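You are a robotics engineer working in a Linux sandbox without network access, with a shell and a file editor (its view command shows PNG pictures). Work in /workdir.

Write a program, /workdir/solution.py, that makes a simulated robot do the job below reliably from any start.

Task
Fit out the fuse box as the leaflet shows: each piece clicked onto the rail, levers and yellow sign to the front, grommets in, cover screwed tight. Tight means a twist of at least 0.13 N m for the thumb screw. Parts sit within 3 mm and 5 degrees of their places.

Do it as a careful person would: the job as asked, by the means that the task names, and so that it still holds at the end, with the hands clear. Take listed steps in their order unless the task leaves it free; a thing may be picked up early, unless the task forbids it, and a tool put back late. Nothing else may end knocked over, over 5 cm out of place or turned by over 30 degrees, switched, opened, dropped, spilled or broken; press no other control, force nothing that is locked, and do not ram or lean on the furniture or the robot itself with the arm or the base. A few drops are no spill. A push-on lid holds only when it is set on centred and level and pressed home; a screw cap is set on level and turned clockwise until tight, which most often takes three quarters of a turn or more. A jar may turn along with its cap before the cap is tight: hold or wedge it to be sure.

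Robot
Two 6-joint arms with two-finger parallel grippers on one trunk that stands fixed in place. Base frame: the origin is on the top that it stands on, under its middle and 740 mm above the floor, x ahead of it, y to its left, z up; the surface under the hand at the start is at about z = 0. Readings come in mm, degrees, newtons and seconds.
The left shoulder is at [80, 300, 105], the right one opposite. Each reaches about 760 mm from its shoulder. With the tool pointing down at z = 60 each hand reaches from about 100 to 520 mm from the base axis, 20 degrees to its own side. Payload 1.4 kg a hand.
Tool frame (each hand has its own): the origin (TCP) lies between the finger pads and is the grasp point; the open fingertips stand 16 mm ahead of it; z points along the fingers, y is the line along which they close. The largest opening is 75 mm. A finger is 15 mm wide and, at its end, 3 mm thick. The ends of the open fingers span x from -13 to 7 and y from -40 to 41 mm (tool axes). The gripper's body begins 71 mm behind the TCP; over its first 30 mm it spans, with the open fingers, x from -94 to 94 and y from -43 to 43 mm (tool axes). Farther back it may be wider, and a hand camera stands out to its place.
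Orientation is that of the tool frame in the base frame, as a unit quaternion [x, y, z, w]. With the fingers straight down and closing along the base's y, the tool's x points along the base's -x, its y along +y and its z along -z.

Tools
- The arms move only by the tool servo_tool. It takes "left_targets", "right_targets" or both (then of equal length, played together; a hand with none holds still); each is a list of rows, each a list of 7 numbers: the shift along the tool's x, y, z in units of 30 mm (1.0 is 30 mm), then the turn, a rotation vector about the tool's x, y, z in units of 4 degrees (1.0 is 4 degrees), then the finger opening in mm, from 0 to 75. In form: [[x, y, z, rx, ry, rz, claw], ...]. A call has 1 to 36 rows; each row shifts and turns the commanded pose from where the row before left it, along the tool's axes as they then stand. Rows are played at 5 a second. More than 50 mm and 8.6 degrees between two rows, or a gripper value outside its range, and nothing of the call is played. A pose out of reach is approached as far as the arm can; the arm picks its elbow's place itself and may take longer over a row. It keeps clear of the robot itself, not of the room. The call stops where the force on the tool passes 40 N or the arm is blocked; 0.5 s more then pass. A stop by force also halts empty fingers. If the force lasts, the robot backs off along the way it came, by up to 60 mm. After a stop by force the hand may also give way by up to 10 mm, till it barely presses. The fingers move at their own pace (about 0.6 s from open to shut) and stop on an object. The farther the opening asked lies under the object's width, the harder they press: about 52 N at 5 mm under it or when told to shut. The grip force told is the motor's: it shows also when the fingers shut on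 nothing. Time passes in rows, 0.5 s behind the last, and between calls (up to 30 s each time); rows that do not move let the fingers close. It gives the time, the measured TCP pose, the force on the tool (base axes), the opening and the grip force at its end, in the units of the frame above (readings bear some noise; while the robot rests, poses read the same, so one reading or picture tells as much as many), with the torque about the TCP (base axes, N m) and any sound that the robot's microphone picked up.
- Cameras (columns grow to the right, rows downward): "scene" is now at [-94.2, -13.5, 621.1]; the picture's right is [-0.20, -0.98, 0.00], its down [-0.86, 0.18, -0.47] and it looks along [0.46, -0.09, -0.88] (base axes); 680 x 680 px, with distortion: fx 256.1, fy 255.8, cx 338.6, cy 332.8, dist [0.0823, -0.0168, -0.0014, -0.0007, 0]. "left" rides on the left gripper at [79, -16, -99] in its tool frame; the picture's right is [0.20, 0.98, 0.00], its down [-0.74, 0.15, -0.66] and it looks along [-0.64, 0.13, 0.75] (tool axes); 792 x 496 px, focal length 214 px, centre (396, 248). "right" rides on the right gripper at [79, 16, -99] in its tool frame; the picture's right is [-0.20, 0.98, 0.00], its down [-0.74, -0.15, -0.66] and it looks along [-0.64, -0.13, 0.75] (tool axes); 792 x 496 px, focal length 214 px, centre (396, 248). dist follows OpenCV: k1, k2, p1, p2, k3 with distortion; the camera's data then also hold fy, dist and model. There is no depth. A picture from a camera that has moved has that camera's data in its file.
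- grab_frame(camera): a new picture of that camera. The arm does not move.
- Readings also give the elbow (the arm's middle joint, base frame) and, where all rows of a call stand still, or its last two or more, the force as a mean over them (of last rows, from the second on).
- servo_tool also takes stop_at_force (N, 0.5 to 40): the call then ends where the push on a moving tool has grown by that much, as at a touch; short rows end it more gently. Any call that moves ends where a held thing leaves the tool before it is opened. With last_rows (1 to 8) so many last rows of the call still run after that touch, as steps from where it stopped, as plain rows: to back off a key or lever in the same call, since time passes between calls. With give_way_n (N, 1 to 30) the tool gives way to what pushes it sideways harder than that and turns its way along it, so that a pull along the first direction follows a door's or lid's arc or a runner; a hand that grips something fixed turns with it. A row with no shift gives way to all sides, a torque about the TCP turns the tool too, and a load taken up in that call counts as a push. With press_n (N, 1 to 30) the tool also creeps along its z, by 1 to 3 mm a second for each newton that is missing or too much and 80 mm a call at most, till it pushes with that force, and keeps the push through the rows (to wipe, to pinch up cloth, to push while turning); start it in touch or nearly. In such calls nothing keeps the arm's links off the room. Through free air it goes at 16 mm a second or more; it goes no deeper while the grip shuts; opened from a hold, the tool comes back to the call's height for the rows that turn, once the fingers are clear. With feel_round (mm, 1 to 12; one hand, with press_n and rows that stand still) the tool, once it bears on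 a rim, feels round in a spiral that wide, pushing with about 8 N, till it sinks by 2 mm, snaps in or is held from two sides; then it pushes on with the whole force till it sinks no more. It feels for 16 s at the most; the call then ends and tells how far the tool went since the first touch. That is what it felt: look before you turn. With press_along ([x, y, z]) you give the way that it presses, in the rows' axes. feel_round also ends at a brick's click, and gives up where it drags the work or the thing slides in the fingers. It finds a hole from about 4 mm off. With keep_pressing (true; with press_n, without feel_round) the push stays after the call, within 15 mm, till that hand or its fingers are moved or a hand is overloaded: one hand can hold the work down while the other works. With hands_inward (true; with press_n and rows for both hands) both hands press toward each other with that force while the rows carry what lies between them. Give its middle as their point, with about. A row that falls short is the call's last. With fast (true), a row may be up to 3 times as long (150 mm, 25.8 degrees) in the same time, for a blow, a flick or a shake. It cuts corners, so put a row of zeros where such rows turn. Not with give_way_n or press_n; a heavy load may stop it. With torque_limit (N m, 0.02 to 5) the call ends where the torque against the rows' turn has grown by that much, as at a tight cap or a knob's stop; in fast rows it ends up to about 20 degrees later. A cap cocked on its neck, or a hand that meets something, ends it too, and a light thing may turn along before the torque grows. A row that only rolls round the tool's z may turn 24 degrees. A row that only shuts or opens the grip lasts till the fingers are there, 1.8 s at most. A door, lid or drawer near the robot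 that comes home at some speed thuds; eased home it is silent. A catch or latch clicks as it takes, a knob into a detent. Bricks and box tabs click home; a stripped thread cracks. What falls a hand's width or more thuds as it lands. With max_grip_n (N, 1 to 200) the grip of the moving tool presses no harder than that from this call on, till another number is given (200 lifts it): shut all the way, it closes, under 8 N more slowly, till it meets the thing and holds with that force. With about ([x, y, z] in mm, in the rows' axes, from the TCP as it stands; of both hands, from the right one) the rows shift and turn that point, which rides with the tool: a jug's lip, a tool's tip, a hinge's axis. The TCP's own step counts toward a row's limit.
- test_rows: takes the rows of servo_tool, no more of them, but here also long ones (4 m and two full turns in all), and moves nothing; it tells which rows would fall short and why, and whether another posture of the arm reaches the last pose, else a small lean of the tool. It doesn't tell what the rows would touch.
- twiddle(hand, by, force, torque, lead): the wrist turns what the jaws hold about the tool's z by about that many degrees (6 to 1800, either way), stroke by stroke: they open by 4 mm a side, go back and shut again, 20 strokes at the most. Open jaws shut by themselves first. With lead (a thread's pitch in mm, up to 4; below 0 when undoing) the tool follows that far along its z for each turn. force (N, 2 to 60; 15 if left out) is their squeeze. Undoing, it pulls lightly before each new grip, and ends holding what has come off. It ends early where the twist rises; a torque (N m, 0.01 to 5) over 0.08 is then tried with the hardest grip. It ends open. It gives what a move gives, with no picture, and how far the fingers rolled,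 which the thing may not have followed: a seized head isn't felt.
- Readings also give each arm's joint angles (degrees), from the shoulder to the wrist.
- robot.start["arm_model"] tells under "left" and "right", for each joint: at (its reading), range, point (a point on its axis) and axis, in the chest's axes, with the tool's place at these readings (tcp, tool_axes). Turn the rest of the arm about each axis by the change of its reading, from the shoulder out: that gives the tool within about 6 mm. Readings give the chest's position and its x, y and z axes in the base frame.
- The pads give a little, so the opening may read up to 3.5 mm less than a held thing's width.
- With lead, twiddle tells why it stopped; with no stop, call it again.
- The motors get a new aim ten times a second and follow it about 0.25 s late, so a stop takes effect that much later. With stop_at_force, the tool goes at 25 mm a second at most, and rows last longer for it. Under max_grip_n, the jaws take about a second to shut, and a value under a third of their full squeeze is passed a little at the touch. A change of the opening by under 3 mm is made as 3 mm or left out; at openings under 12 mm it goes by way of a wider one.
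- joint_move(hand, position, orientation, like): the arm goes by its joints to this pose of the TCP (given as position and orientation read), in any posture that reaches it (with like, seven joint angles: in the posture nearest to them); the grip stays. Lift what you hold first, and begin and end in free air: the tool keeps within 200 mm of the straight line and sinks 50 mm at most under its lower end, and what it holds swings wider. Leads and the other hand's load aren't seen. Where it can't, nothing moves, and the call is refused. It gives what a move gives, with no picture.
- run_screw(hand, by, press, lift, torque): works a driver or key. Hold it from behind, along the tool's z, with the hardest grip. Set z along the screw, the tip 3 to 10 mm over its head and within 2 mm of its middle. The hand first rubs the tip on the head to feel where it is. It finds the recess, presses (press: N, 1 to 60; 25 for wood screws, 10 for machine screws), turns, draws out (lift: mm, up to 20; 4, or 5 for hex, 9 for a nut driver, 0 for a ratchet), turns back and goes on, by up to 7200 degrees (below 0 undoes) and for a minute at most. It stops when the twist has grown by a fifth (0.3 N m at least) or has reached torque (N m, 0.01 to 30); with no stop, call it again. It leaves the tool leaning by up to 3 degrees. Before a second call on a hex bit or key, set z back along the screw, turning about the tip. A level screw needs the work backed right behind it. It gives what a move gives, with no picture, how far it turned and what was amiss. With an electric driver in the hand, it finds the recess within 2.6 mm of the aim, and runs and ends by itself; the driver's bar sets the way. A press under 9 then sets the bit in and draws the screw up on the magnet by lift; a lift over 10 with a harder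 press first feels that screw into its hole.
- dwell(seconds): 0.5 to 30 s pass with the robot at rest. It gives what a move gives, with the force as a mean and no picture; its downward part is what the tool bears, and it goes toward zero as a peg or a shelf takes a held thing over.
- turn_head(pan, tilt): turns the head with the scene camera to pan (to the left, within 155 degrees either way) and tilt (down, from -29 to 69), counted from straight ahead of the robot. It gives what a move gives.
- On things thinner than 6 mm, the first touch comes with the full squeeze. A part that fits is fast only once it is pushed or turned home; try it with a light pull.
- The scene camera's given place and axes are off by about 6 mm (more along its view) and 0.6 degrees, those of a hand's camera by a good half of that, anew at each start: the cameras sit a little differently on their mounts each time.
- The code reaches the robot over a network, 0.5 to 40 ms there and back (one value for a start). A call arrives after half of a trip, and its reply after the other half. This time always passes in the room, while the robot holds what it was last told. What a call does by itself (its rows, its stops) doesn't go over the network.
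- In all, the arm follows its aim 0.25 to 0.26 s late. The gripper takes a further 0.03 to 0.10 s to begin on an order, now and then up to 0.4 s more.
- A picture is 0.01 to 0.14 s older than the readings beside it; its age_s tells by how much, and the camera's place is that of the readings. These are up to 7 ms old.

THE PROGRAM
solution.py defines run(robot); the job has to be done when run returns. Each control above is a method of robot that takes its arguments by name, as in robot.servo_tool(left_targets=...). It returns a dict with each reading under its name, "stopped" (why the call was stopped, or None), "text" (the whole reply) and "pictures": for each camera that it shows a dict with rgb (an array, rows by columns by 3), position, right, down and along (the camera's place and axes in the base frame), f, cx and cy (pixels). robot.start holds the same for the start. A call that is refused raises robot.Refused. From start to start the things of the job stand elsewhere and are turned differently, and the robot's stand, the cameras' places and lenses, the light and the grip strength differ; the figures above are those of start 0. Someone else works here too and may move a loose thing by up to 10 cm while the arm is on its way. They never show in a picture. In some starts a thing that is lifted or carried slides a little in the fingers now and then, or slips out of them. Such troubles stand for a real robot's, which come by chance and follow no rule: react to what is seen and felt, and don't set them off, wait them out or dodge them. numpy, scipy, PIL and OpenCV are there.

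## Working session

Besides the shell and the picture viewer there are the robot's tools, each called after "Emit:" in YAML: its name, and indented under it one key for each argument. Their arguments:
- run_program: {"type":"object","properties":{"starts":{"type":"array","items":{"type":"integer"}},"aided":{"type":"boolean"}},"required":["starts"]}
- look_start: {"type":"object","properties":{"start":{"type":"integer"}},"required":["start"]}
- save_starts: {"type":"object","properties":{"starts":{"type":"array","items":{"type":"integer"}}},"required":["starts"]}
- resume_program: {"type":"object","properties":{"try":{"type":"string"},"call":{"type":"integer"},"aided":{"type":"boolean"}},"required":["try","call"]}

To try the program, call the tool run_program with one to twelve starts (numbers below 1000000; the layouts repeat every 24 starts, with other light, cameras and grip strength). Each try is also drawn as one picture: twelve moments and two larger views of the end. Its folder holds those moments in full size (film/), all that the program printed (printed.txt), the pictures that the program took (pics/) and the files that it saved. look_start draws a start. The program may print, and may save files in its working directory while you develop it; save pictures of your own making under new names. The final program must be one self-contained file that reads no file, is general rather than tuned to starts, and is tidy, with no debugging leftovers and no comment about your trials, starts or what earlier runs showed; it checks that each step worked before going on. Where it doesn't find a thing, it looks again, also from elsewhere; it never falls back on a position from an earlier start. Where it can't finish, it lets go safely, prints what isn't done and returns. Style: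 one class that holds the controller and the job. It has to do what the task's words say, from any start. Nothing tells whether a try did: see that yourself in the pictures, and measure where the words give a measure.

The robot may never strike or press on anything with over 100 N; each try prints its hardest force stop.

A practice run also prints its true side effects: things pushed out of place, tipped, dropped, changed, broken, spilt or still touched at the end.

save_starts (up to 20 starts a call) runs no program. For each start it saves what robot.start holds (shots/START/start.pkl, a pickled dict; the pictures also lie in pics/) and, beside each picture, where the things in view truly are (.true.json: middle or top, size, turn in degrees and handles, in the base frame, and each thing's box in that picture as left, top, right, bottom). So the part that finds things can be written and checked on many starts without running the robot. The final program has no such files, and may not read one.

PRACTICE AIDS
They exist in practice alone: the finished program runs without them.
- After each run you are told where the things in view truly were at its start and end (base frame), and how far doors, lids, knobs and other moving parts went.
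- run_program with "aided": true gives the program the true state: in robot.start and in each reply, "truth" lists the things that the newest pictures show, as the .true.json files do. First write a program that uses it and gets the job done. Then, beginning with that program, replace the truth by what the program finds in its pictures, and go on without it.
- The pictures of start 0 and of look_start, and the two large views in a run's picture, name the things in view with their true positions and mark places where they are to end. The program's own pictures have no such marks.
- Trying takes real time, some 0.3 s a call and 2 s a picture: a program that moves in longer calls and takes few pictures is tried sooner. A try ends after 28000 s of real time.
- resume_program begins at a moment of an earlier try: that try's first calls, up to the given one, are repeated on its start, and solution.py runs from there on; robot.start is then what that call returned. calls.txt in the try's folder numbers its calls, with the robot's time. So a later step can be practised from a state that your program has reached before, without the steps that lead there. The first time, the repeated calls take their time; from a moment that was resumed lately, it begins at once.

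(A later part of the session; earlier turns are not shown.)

View /workdir/v/a.png

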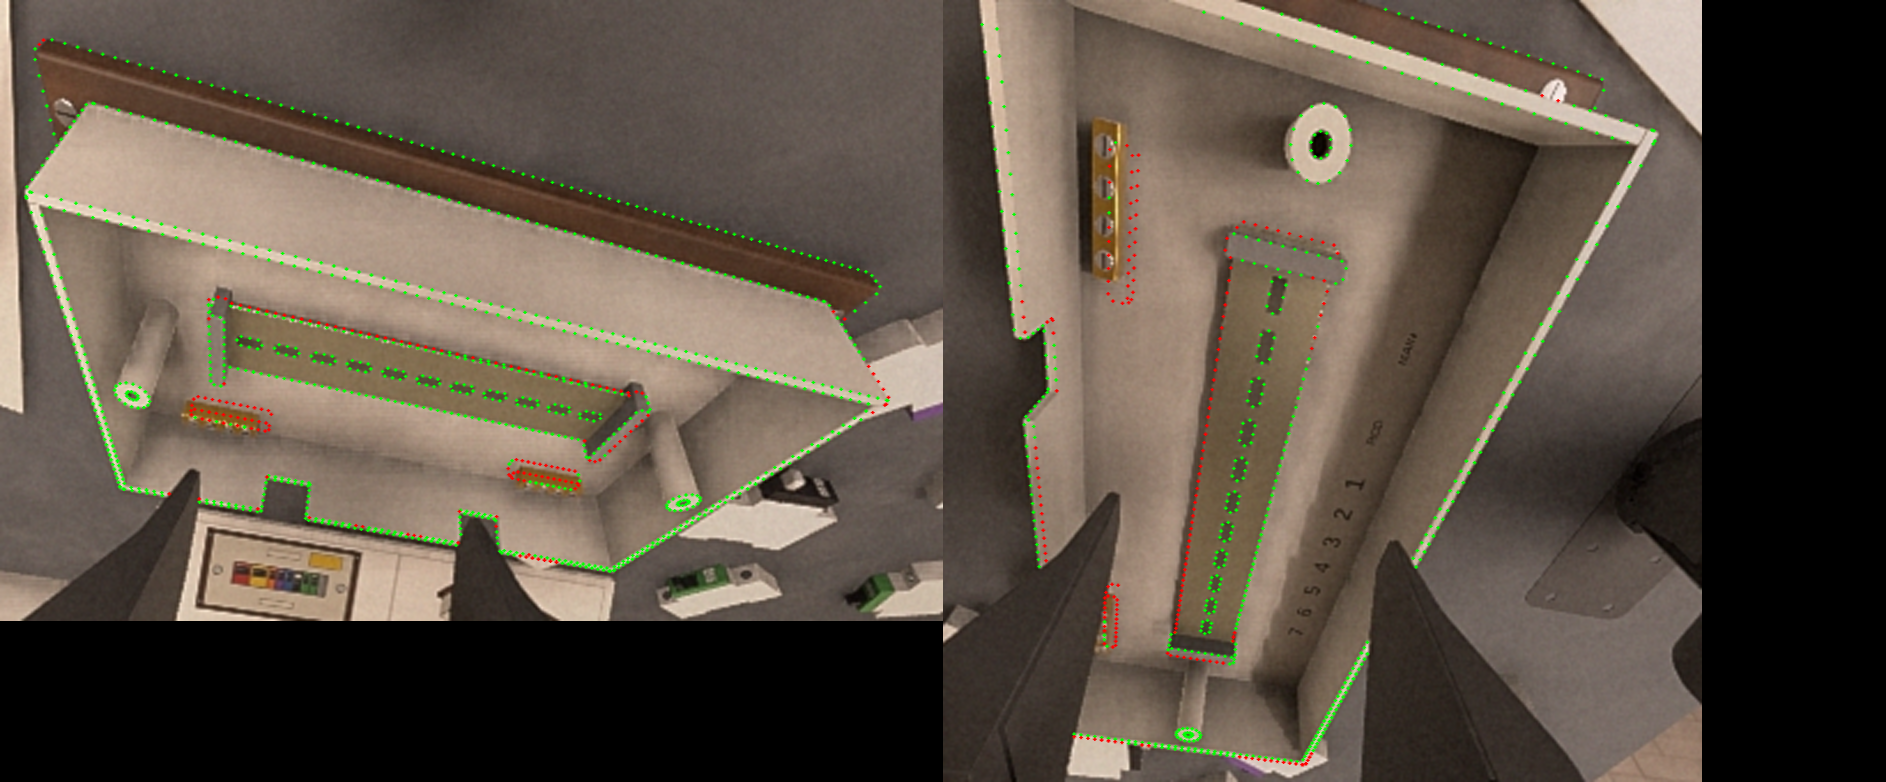

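```bash
cd /workdir && ls && cat kin.py && cat dev.py
```

```text
__pycache__
ba0.py
boxfits.pkl
dev.py
kin.py
m_box.py
m_fing.py
models.py
mont.py
pics
runs
shots
show.py
solution.py
start0
t1.py
t_arm.py
v
vis.py
import numpy as np, math
from scipy.spatial.transform import Rotation as Rot
D=math.pi/180
def Rx(a): c,s=math.cos(a),math.sin(a); return np.array([[1,0,0],[0,c,-s],[0,s,c]])
def Ry(a): c,s=math.cos(a),math.sin(a); return np.array([[c,0,s],[0,1,0],[-s,0,c]])
def Rz(a): c,s=math.cos(a),math.sin(a); return np.array([[c,-s,0],[s,c,0],[0,0,1]])
def T(R=np.eye(3),p=(0,0,0)):
    M=np.eye(4);M[:3,:3]=R;M[:3,3]=p;return M
def inv(M): return T(M[:3,:3].T,-M[:3,:3].T@M[:3,3])
DOWN=np.diag([-1.,1,-1])
SIDE={'left':1,'right':-1}
def canon(hand,j):
    s=SIDE[hand]
    return np.array([-s*j[0],j[1],j[3],j[4],s*(j[5]-90),s*j[6]])
def uncanon(hand,q):
    s=SIDE[hand]
    return [-s*q[0],q[1],0,q[2],q[3],90+s*q[4],s*q[5]]
def limits(hand):
    return (np.array([-173 if hand=='left' else -148,-88,2,-88,-88,-118.]),np.array([148 if hand=='left' else 173,118,175,88,88,118.]))
def frames(hand,q):
    a=np.asarray(q)*D
    F1=T(Rz(a[0]),(60,300*SIDE[hand],0))
    F2=F1@T(Ry(a[1]),(20,0,105))
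    F3=F2@T(Ry(a[2]-90*D),(0,0,264))
    F4=F3@T(Ry(a[3]-90*D),(245,0,60))
    F5=F4@T(Rx(a[4]),(0,0,-74))
    F6=F5@T(Rz(a[5]))
    return F1,F2,F3,F4,F5,F6,F6@T(DOWN,(-44,0,-166.3))
def fk(hand,q): return frames(hand,q)[-1]
L3=math.hypot(245,60); B3=math.atan2(245,60)
def ik(hand,M,margin=0.):
    R=M[:3,:3]@DOWN
    W=M[:3,3]-R@np.array([-44,0,-166.3])-np.array([60,300*SIDE[hand],0])
    lo,hi=limits(hand); out=[]
    for a1 in (math.atan2(W[1],W[0]),math.atan2(-W[1],-W[0])):
        Q=Rz(-a1)@R; w=Rz(-a1)@W
        a5=math.asin(max(-1,min(1,-Q[1,2]))); ph=math.atan2(Q[0,2],Q[2,2]); a6=math.atan2(Q[1,0],Q[1,1])
        x=w[0]+74*math.sin(ph)-20; z=w[2]+74*math.cos(ph)-105
        c=(x*x+z*z-264**2-L3**2)/(2*264*L3)
        if abs(c)>1: continue
        for e in (math.acos(c),-math.acos(c)):
            a2=math.atan2(x,z)-math.atan2(L3*math.sin(e),264+L3*math.cos(e))
            a3=e-B3+90*D
            a4=ph+180*D-a2-a3
            q=np.array([a1,a2,a3,a4,a5,a6])/D
            q[1]=(q[1]+180)%360-180; q[3]=(q[3]+180)%360-180
            if (q>=lo+margin).all() and (q<=hi-margin).all(): out.append(q)
    return out
def pose(r,hand): return T(Rot.from_quat(r[hand+'_orientation']).as_matrix(),r[hand+'_position'])
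def row(A,B,claw):
    d=inv(A)@B
    return [*(d[:3,3]/30),*(Rot.from_matrix(d[:3,:3]).as_rotvec()/D/4),claw]
def diff(A,B):
    d=inv(A)@B
    return np.linalg.norm(d[:3,3]),Rot.from_matrix(d[:3,:3]).magnitude()/D
import sys,time,pickle,os
from kin import *
np.set_printoptions(precision=1,suppress=True,linewidth=200)
class Dev:
    def __init__(s,robot):
        s.robot=robot; s.r=robot.start; s.cmd={}; s.claw={'left':75,'right':75}; s.log=[]; s.q={}
    def sync(s,hand,q=None):
        if q is None: q=canon(hand,s.r[hand+'_joint angles'])
        M=fk(hand,q)
        s.r=s.robot.joint_move(hand=hand,position=list(M[:3,3]),orientation=list(Rot.from_matrix(M[:3,:3]).as_quat()))
        s.cmd[hand]=M; s.q[hand]=np.array(q,float)
    def rows(s,hand,poses,claw=None,**kw):
        if claw is not None: s.claw[hand]=claw
        R=[];A=s.cmd[hand]
        for B in poses: R.append(row(A,B,s.claw[hand])); A=B
        for k in range(0,len(R),36):
            s.r=s.robot.servo_tool(**{hand+'_targets':R[k:k+36]},**kw)
        s.cmd[hand]=A
        if s.r['stopped']: print('STOP',s.r['stopped'])
        return s.r
    def goto(s,hand,q,claw=None,**kw):
        q=np.array(q,float); q0=s.q[hand]; n=1
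        while True:
            P=[fk(hand,q0+(q-q0)*k/n) for k in range(n+1)]
            if all(a<45 and b<8.3 for a,b in (diff(P[k],P[k+1]) for k in range(n))): break
            n+=1
        s.q[hand]=q
        return s.rows(hand,P[1:],claw,**kw)
    def line(s,hand,M,step=20,claw=None,**kw):
        A=s.cmd[hand]; a,b=diff(A,M); n=max(1,int(np.ceil(max(a/step,b/8))))
        rv=Rot.from_matrix(A[:3,:3].T@M[:3,:3]).as_rotvec()
        P=[T(A[:3,:3]@Rot.from_rotvec(rv*k/n).as_matrix(),A[:3,3]+(M[:3,3]-A[:3,3])*k/n) for k in range(1,n+1)]
        sol=ik(hand,M)
        if sol: s.q[hand]=min(sol,key=lambda q:abs(q-s.q[hand]).sum())
        return s.rows(hand,P,claw,**kw)
    def pic(s,cam,tag=''):
        p=s.robot.grab_frame(camera=cam)
        e={'cam':cam,'tag':tag,'pic':p['pictures'][cam],'r':{k:v for k,v in s.r.items() if k not in('pictures','text','arm_model')},'truth':p.get('truth'),'cmd':dict(s.cmd),'q':dict(s.q)}
        s.log.append(e); return e
    def save(s): pickle.dump(s.log,open('log.pkl','wb'))
    def show(s,hand,tag=''):
        r=s.r
        e=''
        if hand in s.cmd: e=pose(r,hand)[:3,3]-s.cmd[hand][:3,3]
        print(tag,'t',r['clock'],r[hand+'_position'],'err',e,canon(hand,r[hand+'_joint angles'])-s.q[hand],'F',r[hand+'_ft_force'],'w',r[hand+'_width'],r['stopped'],[l for l in r['text'].split('\n') if 'sound' in l])
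def tool(hand,p,tilt=0,spin=0,roll=0):
    az=math.atan2(p[1]-300*SIDE[hand],p[0]-60)
    return T(Rz(az)@Ry(-tilt*D)@Rx(roll*D)@Rz(spin*D)@DOWN,p)
def best(hand,p,tilt=0,spin=0,roll=0):
    for t in range(tilt,90,3):
        s=ik(hand,tool(hand,p,t,spin,roll),3)
        if s: return s[0]
    raise Exception('no ik %s'%(p,))
```

```bash
cd /workdir && cat vis.py && cat models.py && cat show.py && cat mont.py
```

```text
import numpy as np, cv2, math
from types import SimpleNamespace as NS
from scipy.spatial import ConvexHull
from kin import *
WHITE=(.85,.85,.82); BENCH=(.38,.38,.39); DARK=(.2,.2,.2); BLACK=(.12,.12,.12)
def block(x,y,z): return np.array([(a,b,c) for a in x for b in y for c in z],float)
def disc(x,y,r,z,n=16): return np.array([(x+r*math.cos(2*math.pi*k/n),y+r*math.sin(2*math.pi*k/n),c) for k in range(n) for c in z])
def prism(x,yz): return np.array([(a,b,c) for a in x for b,c in yz],float)
def shape(parts,step=3.,like=None):
    planes=[];first=[];edges=[];verts=[];owner=[];off=0
    for k,(v,c) in enumerate(parts):
        h=ConvexHull(v); eq=h.equations
        _,ix=np.unique(eq.round(4)+0.,axis=0,return_index=True)
        first.append(sum(map(len,planes))); planes.append(eq[ix]); verts.append(v)
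        for i,(tri,nb) in enumerate(zip(h.simplices,h.neighbors)):
            for j in range(3):
                if nb[j]>i and eq[i,:3]@eq[nb[j],:3]<.999: edges.append((off+tri[(j+1)%3],off+tri[(j+2)%3])); owner.append(k)
        off+=len(v)
    V=np.vstack(verts); I=[];W=[];O=[]
    for (a,b),k in zip(edges,owner):
        l=np.linalg.norm(V[a]-V[b])
        if l<1: continue
        n=max(1,int(round(l/step)))
        for t in (np.arange(n)+.5)/n: I.append((a,b)); W.append(t); O.append(k)
    I=np.array(I);W=np.array(W)[:,None]
    P=V[I[:,0]]*(1-W)+V[I[:,1]]*W; Tn=V[I[:,1]]-V[I[:,0]]; Tn/=np.linalg.norm(Tn,axis=1)[:,None]
    _,ix=np.unique((P*2+.123).round(),axis=0,return_index=True)
    mid=(V.min(0)+V.max(0))/2
    return NS(planes=np.vstack(planes),first=np.array(first),colour=np.array([c for _,c in parts]),P=P[ix],T=Tn[ix],I=I[ix],W=W[ix],O=np.array(O)[ix],V=V,mid=mid,radius=np.linalg.norm(V-mid,axis=1).max())
def cast(bodies,o,d,floor=0.):
    """bodies: (shape,pose) ; o origin, d unit dirs in world"""
    n=len(d)
    with np.errstate(divide='ignore',invalid='ignore'):
        depth=np.where(d[:,2]<-1e-3,(floor-o[2])/d[:,2],3000.)
    col=np.tile(np.array(BENCH),(n,1)); who=np.full(n,-1)
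    for b,(s,M) in enumerate(bodies):
        ol=M[:3,:3].T@(o-M[:3,3]); dl=d@M[:3,:3]
        v=s.mid-ol; t=dl@v
        k=np.nonzero((v@v-t*t<s.radius**2)&(t>-s.radius))[0]
        if not len(k): continue
        den=(dl[k]@s.planes[:,:3].T).astype('f4'); den[den==0]=1e-9
        t=-(s.planes[:,:3]@ol+s.planes[:,3]).astype('f4')/den
        tin=np.where(den<0,t,-np.inf); 
        enter=np.maximum.reduceat(tin,s.first,1); leave=np.minimum.reduceat(np.where(den>0,t,np.inf),s.first,1)
        enter[(enter>leave)|(enter<0)]=np.inf
        j=enter.argmin(1); t=enter[np.arange(len(k)),j]; hit=t<depth[k]
        if not hit.any(): continue
        face=(tin[hit]==t[hit,None]).argmax(1); k=k[hit]
        up=s.planes[face,:3]@M[2,:3]
        depth[k]=t[hit]; who[k]=b; col[k]=s.colour[j[hit]]*(.76+.24*np.clip(up,-.5,1))[:,None]
    return depth,col,who
def view(p,C):
    im=p['rgb'].astype('f4')/255
    return NS(im=im,C=C,f=np.array([p['f'],p.get('fy',p['f'])]),c=np.array([p['cx']-.5,p['cy']-.5]),dist=np.array(p.get('dist',np.zeros(5)),float),size=np.array(im.shape[1::-1]))
def project(v,P,C=None):
    C=v.C if C is None else C
    c=(P-C[:3,3])@C[:3,:3]; z=np.maximum(c[...,2:],1e-3); x=c[...,:2]/z
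    if v.dist.any():
        k1,k2,p1,p2,k3=v.dist; r=np.minimum((x*x).sum(-1,keepdims=True),4); a,b=x[...,:1],x[...,1:]
        x=x*(1+r*(k1+r*(k2+r*k3)))+np.concatenate([2*p1*a*b+p2*(r+2*a*a),p1*(r+2*b*b)+2*p2*a*b],-1)
    return x*v.f+v.c
def ap(M,P): return P@M[:3,:3].T+M[:3,3]
def outline(v,bodies,which=0,least=.08,floor=0.):
    s,M=bodies[which]; P=ap(M,s.P); Tn=s.T@M[:3,:3].T; o=v.C[:3,3]
    uv=project(v,P)
    k=np.nonzero((uv>3).all(1)&(uv<v.size-4).all(1)&((P-o)@v.C[:3,2]>15))[0]
    P,Tn,uv=P[k],Tn[k],uv[k]
    d=P-o; r=np.linalg.norm(d,axis=1); d/=r[:,None]
    side=np.cross(d,Tn); sn=np.linalg.norm(side,axis=1); side/=np.maximum(sn,1e-6)[:,None]
    e=side*(.2/v.f[0]); n=len(k)
    depth,col,who=cast(bodies,o,np.vstack([d-e,d+e]),floor)
    con=col[n:]-col[:n]
    near=np.minimum(depth[:n],depth[n:])
    ok=(abs(near-r)<1.5)&(np.linalg.norm(con,axis=1)>least*1.73)&(sn>.25)&((who[:n]==which)|(who[n:]==which))
    t=project(v,P+Tn*.1)-uv; N=np.stack([-t[:,1],t[:,0]],1); N/=np.maximum(np.linalg.norm(N,axis=1),1e-9)[:,None]
    N*=np.sign(((project(v,P+side*.1)-uv)*N).sum(1))[:,None]
    return NS(k=k[ok],uv=uv[ok],N=N[ok],con=con[ok])
def probe(v,e,reach):
    """offset along the normal of the best matching edge, and its strength"""
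    s=np.arange(-reach-1.5,reach+1.51,.5,dtype='f4')
    tn=np.stack([-e.N[:,1],e.N[:,0]],1); prof=0
    for a in (-1,0,1):
        xy=((e.uv+a*tn)[:,None,:]+s[None,:,None]*e.N[:,None,:]).astype('f4')
        prof=prof+cv2.remap(v.im,xy[...,0],xy[...,1],cv2.INTER_CUBIC,borderMode=cv2.BORDER_REPLICATE)/3
    mag=np.linalg.norm(e.con,axis=1)
    prof=(prof*(e.con/mag[:,None])[:,None,:]).sum(2)
    g=prof[:,4:]+prof[:,3:-1]-prof[:,1:-3]-prof[:,:-4]; g/=2; s=s[2:-2]
    peak=(g[:,1:-1]>=g[:,:-2])&(g[:,1:-1]>g[:,2:])
    score=np.where(peak,np.minimum(g[:,1:-1]/mag[:,None],.5)*np.exp(-.5*(s[1:-1]/(.8*reach))**2),-1)
    j=score.argmax(1)+1; i=np.arange(len(j)); a,b,c=g[i,j-1],g[i,j],g[i,j+1]
    off=s[j]+.25*(a-c)/np.minimum(a-2*b+c,-1e-6)
    w=np.where(score.max(1)>0,np.clip((b-.03)/.1,0,1),0)
    return np.where(w>0,off,0),w
def twist(x): return T(Rot.from_rotvec(x[3:]).as_matrix(),x[:3])
def untwist(M): return np.r_[M[:3,3],Rot.from_matrix(M[:3,:3]).as_rotvec()]
def shift_search(v,e,reach):
    if not hasattr(v,'gx'):
        b=cv2.GaussianBlur(v.im,(0,0),1.2); v.gx=cv2.Sobel(b,-1,1,0)/4; v.gy=cv2.Sobel(b,-1,0,1)/4
    S=np.zeros((2*reach+1,)*2); st=max(1,len(e.k)//250)
    gx=cv2.copyMakeBorder(v.gx,reach,reach,reach,reach,0); gy=cv2.copyMakeBorder(v.gy,reach,reach,reach,reach,0)
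    for (x,y),n,c in zip(e.uv[::st].round().astype(int),e.N[::st],e.con[::st]):
        w=np.s_[y:y+2*reach+1,x:x+2*reach+1]
        S+=np.clip((gx[w]*n[0]+gy[w]*n[1])@c/(c@c),-.1,.25)
    a=np.arange(-reach,reach+1); S*=1-.2*(a[:,None]**2+a**2)/reach**2
    y,x=np.unravel_index(S.argmax(),S.shape)
    return np.array([x-reach,y-reach],float)
def fit(v,s,M0,others,sigma,reach=(6,4,3,2,2),search=0,start=None,floor=0.):
    """pose of s; sigma: prior deviations (mm, deg) about M0 at s.mid in the body's axes"""
    info=np.diag(1/(np.array(sigma,float)*[1,1,1,D,D,D])**2); c=T(p=s.mid); ci=inv(c)
    M=(M0 if start is None else start).copy(); bad=NS(M=M,n=0,score=0.,H=info,e=None)
    for it,r in enumerate(((0,) if search else ())+tuple(reach)):
        e=outline(v,[(s,M)]+others,floor=floor)
        if len(e.k)<8: return bad
        if r==0:
            sh=shift_search(v,e,search); off=e.N@sh; w=np.ones(len(off)); r=30
        else: off,w=probe(v,e,r)
        P=s.P[e.k]; goal=(e.uv*e.N).sum(1)+off
        for _ in range(3):
            f=lambda A:(project(v,ap(A,P))*e.N).sum(1)
            cur=f(M); h=np.array([.05]*3+[5e-4]*3)
            J=np.stack([(f(M@c@twist(np.eye(6)[i]*h[i])@ci)-cur)/h[i] for i in range(6)],1)
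            res=goal-cur; ww=w/(1+(res/(.25*r))**2)**2/(.5*r)**2
            H=J.T@(J*ww[:,None])+info
            M=M@c@twist(np.linalg.solve(H,J.T@(ww*res)-info@untwist(ci@inv(M0)@M@c)))@ci
    good=w*(abs(goal-f(M))<.8)
    return NS(M=M,n=good.sum(),score=good.mean(),H=H,e=e,good=good,res=goal-f(M),w=w)
def draw(v,bodies,which=None,crop=None,s=2,floor=0.):
    from show import zoom
    pts=[]
    for k in (range(len(bodies)) if which is None else which):
        e=outline(v,bodies,k,floor=floor)
        if len(e.k):
            off,w=probe(v,e,2); g=(w>.3)&(abs(off)<.8)
            pts+=[(e.uv[g],(0,255,0)),(e.uv[~g],(0,0,255))]
    return zoom((v.im*255).astype('u1'),crop or (0,0,*v.size),s,0,pts=pts)
def refine_model(make,P0,items,rounds=(3,2,2,1.5),fixed=(),step=3.,sigma=(20,20,20,8,8,8)):
    """items: NS(v,M,others,kw); joint fit of the dimensions and poses"""
    P=dict(P0); names=[k for k in P if k not in fixed]
    for r in rounds:
        A=np.eye(len(names))*1; b=np.zeros(len(names)); rr=[]
        for it in items:
            kw=getattr(it,'kw',{}); s=shape(make(NS(**P),**kw),step); sg=getattr(it,'sigma',sigma)
            M0=getattr(it,'M0',it.M)
            F=fit(it.v,s,M0,it.others,sg,reach=(r,r),start=it.M,floor=getattr(it,'floor',0)); it.M=F.M; it.F=F; it.s=s
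            if F.e is None: continue
            e=F.e; f=lambda V,M:(project(it.v,ap(M,V[s.I[e.k,0]]*(1-s.W[e.k])+V[s.I[e.k,1]]*s.W[e.k]))*e.N).sum(1)
            cur=f(s.V,F.M); h=np.array([.05]*3+[5e-4]*3); c=T(p=s.mid)
            Jp=np.stack([(f(s.V,F.M@c@twist(np.eye(6)[i]*h[i])@inv(c))-cur)/h[i] for i in range(6)],1)
            Jd=np.stack([(f(np.vstack([v for v,_ in make(NS(**{**P,k:P[k]+.01}),**kw)]),F.M)-cur)/.01 for k in names],1)
            w=F.w/(1+(F.res/(.25*r))**2)**2/(.5*r)**2
            info=np.diag(1/(np.array(sg,float)*[1,1,1,D,D,D])**2)
            Hp=Jp.T@(Jp*w[:,None])+info; Hd=Jd.T@(Jp*w[:,None]); K=Hd@np.linalg.inv(Hp)
            A+=Jd.T@(Jd*w[:,None])-K@Hd.T; b+=Jd.T@(w*F.res)-K@(Jp.T@(w*F.res)-info@untwist(inv(c)@inv(M0)@F.M@c)); rr.append(F.res[F.good>.5]); it.K=K
        x=np.linalg.solve(A,b); x/=max(1,abs(x).max()/3)
        for k,d in zip(names,x): P[k]+=float(d)
        for it in items:
            if it.F.e is not None: c=T(p=it.s.mid); it.M=it.M@c@twist(-it.K.T@x)@inv(c)
        print(r,'rms %.2f'%np.concatenate(rr).std(),'score %.2f'%np.mean([it.F.score for it in items]))
    sd=dict(zip(names,np.sqrt(np.diag(np.linalg.inv(A)))))
    print(', '.join('%s=%.2f'%(k,P[k])+('(?%.1f)'%sd[k] if sd.get(k,0)>.3 else '') for k in P))
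    return P
from vis import *
RAIL=(.52,.49,.34);STEEL=(.5,.5,.52);WOOD=(.36,.22,.15);BRASS=(.62,.45,.15);DASH=(.36,.35,.31);FLOOR=(.68,.68,.66)
CAP=dict(red=(.75,.15,.12),yellow=(.88,.75,.15),orange=(.9,.5,.13),purple=(.5,.27,.68),blue=(.2,.38,.7),black=(.15,.15,.15),green=(.25,.58,.25),blank=(.68,.68,.68))
def fingers(w=75,m=1):
    out=[]
    for sg in (-1,1):
        def fr(x0,y0,y1,z): return [(x,m*sg*(w/2+t),z) for x in (x0,7) for t in (y0,y1)]
        A=sg<0
        tip=fr(-5.7,0,1.85,14.8); mid=fr(-28,.4,6.8,-12.6); top=fr(-60,2.8,24.2 if A else 22.6,-53.5 if A else -49.2); base=fr(-60,2.8,24.2 if A else 22.8,-61.4 if A else -67.9)
        out+=[(np.array(tip+mid),DARK),(np.array(mid+top),DARK),(np.array(top+base),DARK)]
    return out
def palm(w=75,m=1):
    return [(block((-92,9),(m*(w/2-37),m*(w/2+20)),(-77,-62)),DARK),(block((-85,3),(-46,46),(-97,-64)),DARK),(disc(-44,0,31,(-165,-90)),DARK)]
BOX=dict(L=150,H=68.7,w=74.5,t=3,px=132,pr=8,ph=68.7,hr=3,wz=10,fz=13,bx=164,by=84,n1=72,n2=48,nz=48.5,d=18,dl=5,dw=2.5,rz=22.6,rl=110,sx0=99.5,sx1=106.6,sy=20,sz=31,ry=17.5,kx0=75,kx1=120,ky0=52,ky1=60,kz=22)
def box(g):
    p=[(block((-g.bx,g.bx),(-g.by,g.by),(0,g.wz)),WOOD),(block((-g.L+1,g.L-1),(-g.w+1,g.w-1),(g.wz,g.fz)),FLOOR),
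       (block((-g.L,g.L),(-g.w,-g.w+g.t),(g.wz,g.H)),WHITE),(block((-g.L,g.L),(g.w-g.t,g.w),(g.wz,g.nz)),WHITE),(block((-g.n2,g.n2),(g.w-g.t,g.w),(g.nz-1,g.H)),WHITE),
       (block((-g.rl,g.rl),(-g.ry,g.ry),(g.rz-2,g.rz)),RAIL)]
    for s in (-1,1):
        p+=[(block((s*g.L,s*(g.L-g.t)),(-g.w,g.w),(g.wz,g.H)),WHITE),(block((s*g.n1,s*g.L),(g.w-g.t,g.w),(g.nz-1,g.H)),WHITE),
            (disc(s*g.px,0,g.pr,(g.fz,g.ph)),WHITE),(disc(s*g.px,0,g.hr,(g.ph,g.ph+.05),10),BLACK),(block((s*g.sx0,s*g.sx1),(-g.sy,g.sy),(g.rz-1,g.sz)),STEEL),(block((s*g.kx0,s*g.kx1),(g.ky0,g.ky1),(g.fz,g.kz)),BRASS)]
    p+=[(block((k*g.d-g.dl,k*g.d+g.dl),(-g.dw,g.dw),(g.rz,g.rz+.05)),DASH) for k in range(-5,6)]
    return p
PIECE=dict(t1=8.9,t2=17.9,L=40.5,sh=44,n=22.5,c0=54,c1=62,sw=17.8,sd=4,ch=1.5,l0=-16,l1=-9,lt=4,lz=70,r0=-18,r1=3,rt=3,ty=32,tr=3.5)
def piece(g,kind='red'):
    t=g.t2 if kind in('red','yellow') else g.t1; x=(-t,t)
    p=[(block(x,(-g.L,g.L),(g.sd,g.sh)),WHITE),(block(x,(-g.n,g.n),(g.sh-1,g.c0)),WHITE),(block(x,(-g.n,g.n),(g.c0,g.c1)),CAP[kind])]
    p+=[(prism(x,[(s*g.L,0),(s*g.L,g.sd+1),(s*g.sw,g.sd+1),(s*g.sw,g.ch),(s*(g.sw+g.ch),0)]),WHITE) for s in (-1,1)]
    if kind!='blank':
        p+=[(block((-t+g.lt,t-g.lt),(g.l0,g.l1),(g.c1,g.lz)),(.8,.8,.8) if kind=='black' else BLACK),(block((-t+g.rt,t-g.rt),(g.r0,g.r1),(g.c1,g.c1+.05)),BLACK)]
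        p+=[(disc(a,s*g.ty,g.tr,(g.sh,g.sh+.05),10),(.25,.25,.25)) for s in (-1,1) for a in ((-9,9) if t>12 else (0,))]
    return p
COVER=dict(L=150,w=75,t=3,wx=100.5,wy=24,rx=30,r0=48,r1=56,rz=20,px=132,hr=3.5,s0=-120,s1=-42,s2=-66,s3=-36)
def cover(g):
    p=[(block((g.s0,g.s1),(g.s2,g.s3),(g.t,g.t+.05)),(.9,.8,.2))]
    for s in (-1,1):
        p+=[(block((-g.L,g.L),(s*g.wy,s*g.w),(0,g.t)),WHITE),(block((s*g.wx,s*g.L),(-g.wy-1,g.wy+1),(0,g.t)),WHITE),(block((-g.rx,g.rx),(s*g.r0,s*g.r1),(g.t,g.rz)),WHITE),(disc(s*g.px,0,g.hr,(g.t,g.t+.05),10),(.3,.3,.3))]
    return p
import sys,pickle,cv2,numpy as np
from mont import mont
def load(run):
    import glob
    pat='runs/%03d_*/log.pkl'%run if isinstance(run,int) else 'runs/%03d_start%d/log.pkl'%run
    return pickle.load(open(glob.glob(pat)[0],'rb'))
def show(run,idx,cols=2,scale=1.2,crop=None,out='v/a.png',rot=False):
    L=load(run); ims=[]
    for i in idx:
        im=L[i]['pic']['rgb'][:,:,::-1].copy()
        if crop: im=im[crop[1]:crop[3],crop[0]:crop[2]]
        if rot: im=im[::-1,::-1]
        im=cv2.resize(im,None,fx=scale,fy=scale,interpolation=cv2.INTER_CUBIC if scale>1 else cv2.INTER_AREA)
        cv2.putText(im,'%d %s'%(i,L[i]['tag']),(3,16),0,0.6,(0,255,255),2); ims.append(im)
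    mont(ims,out,cols)
def zoom(im,crop,s,step=20,lines=None,pts=None):
    x0,y0,x1,y1=crop
    z=cv2.resize(np.ascontiguousarray(im[y0:y1,x0:x1,::-1]),None,fx=s,fy=s,interpolation=cv2.INTER_CUBIC)
    f=lambda p:(int(round((p[0]-x0+.5)*s*16-8)),int(round((p[1]-y0+.5)*s*16-8)))
    if step:
        for x in range((x0//step+1)*step,x1,step):
            X=f((x,0))[0]//16; cv2.line(z,(X,0),(X,8),(0,255,255),1); cv2.putText(z,str(x),(X-12,20),0,0.4,(0,255,255),1)
            for y in range((y0//step+1)*step,y1,step): cv2.circle(z,f((x,y)),16,(255,255,0),-1,shift=4)
        for y in range((y0//step+1)*step,y1,step):
            Y=f((0,y))[1]//16; cv2.line(z,(0,Y),(8,Y),(0,255,255),1); cv2.putText(z,str(y),(10,Y+4),0,0.4,(0,255,255),1)
    for P,c in (pts or []):
        for p in P:
            if abs(p).max()<5000: cv2.circle(z,f(p),18,c,-1,cv2.LINE_AA,shift=4)
    return z
from kin import *
def camT(p):
    R=np.stack([p['right'],p['down'],p['along']],1); u,_,v=np.linalg.svd(R); return T(u@v,p['position'])
def rectify(im,C,o,ex,ey,rx,ry,s=5,f=213.5,step=10,gain=1):
    xs=np.arange(rx[0],rx[1],1/s); ys=np.arange(ry[0],ry[1],1/s)
    P=np.array(o)+xs[None,:,None]*np.array(ex)+ys[:,None,None]*np.array(ey)
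    M=inv(C); c=P@M[:3,:3].T+M[:3,3]
    u=(f*c[...,0]/c[...,2]+395.5).astype('f4'); v=(f*c[...,1]/c[...,2]+247.5).astype('f4')
    z=cv2.remap(np.ascontiguousarray(im[:,:,::-1]),u,v,cv2.INTER_CUBIC)
    if gain!=1: z=(255*(z/255.)**(1/gain)).astype('u1')
    for x in range(-(-rx[0]//step)*step,rx[1],step):
        X=int((x-rx[0])*s); cv2.putText(z,str(x),(X-10,12),0,0.38,(0,255,255),1)
        for y in range(-(-ry[0]//step)*step,ry[1],step): cv2.circle(z,(X,int((y-ry[0])*s)),1,(255,255,0),-1)
    for y in range(-(-ry[0]//step)*step,ry[1],step): cv2.putText(z,str(y),(2,int((y-ry[0])*s)+4),0,0.38,(0,255,255),1)
    return z
import sys, cv2, numpy as np
def mont(files, out, cols=3, scale=1.0, crop=None, labels=True):
    ims=[]
    for f in files:
        im=cv2.imread(f) if isinstance(f,str) else f
        if crop: im=im[crop[1]:crop[3],crop[0]:crop[2]]
        im=cv2.resize(im,None,fx=scale,fy=scale,interpolation=cv2.INTER_CUBIC if scale>1 else cv2.INTER_AREA)
        if labels and isinstance(f,str): cv2.putText(im,f[-34:],(3,14),0,0.45,(0,255,255),1)
        ims.append(im)
    h=max(i.shape[0] for i in ims); w=max(i.shape[1] for i in ims)
    rows=(len(ims)+cols-1)//cols
    M=np.zeros((rows*h,cols*w,3),np.uint8)
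    for k,i in enumerate(ims):
        M[k//cols*h:k//cols*h+i.shape[0],k%cols*w:k%cols*w+i.shape[1]]=i
    cv2.imwrite(out,M)
```

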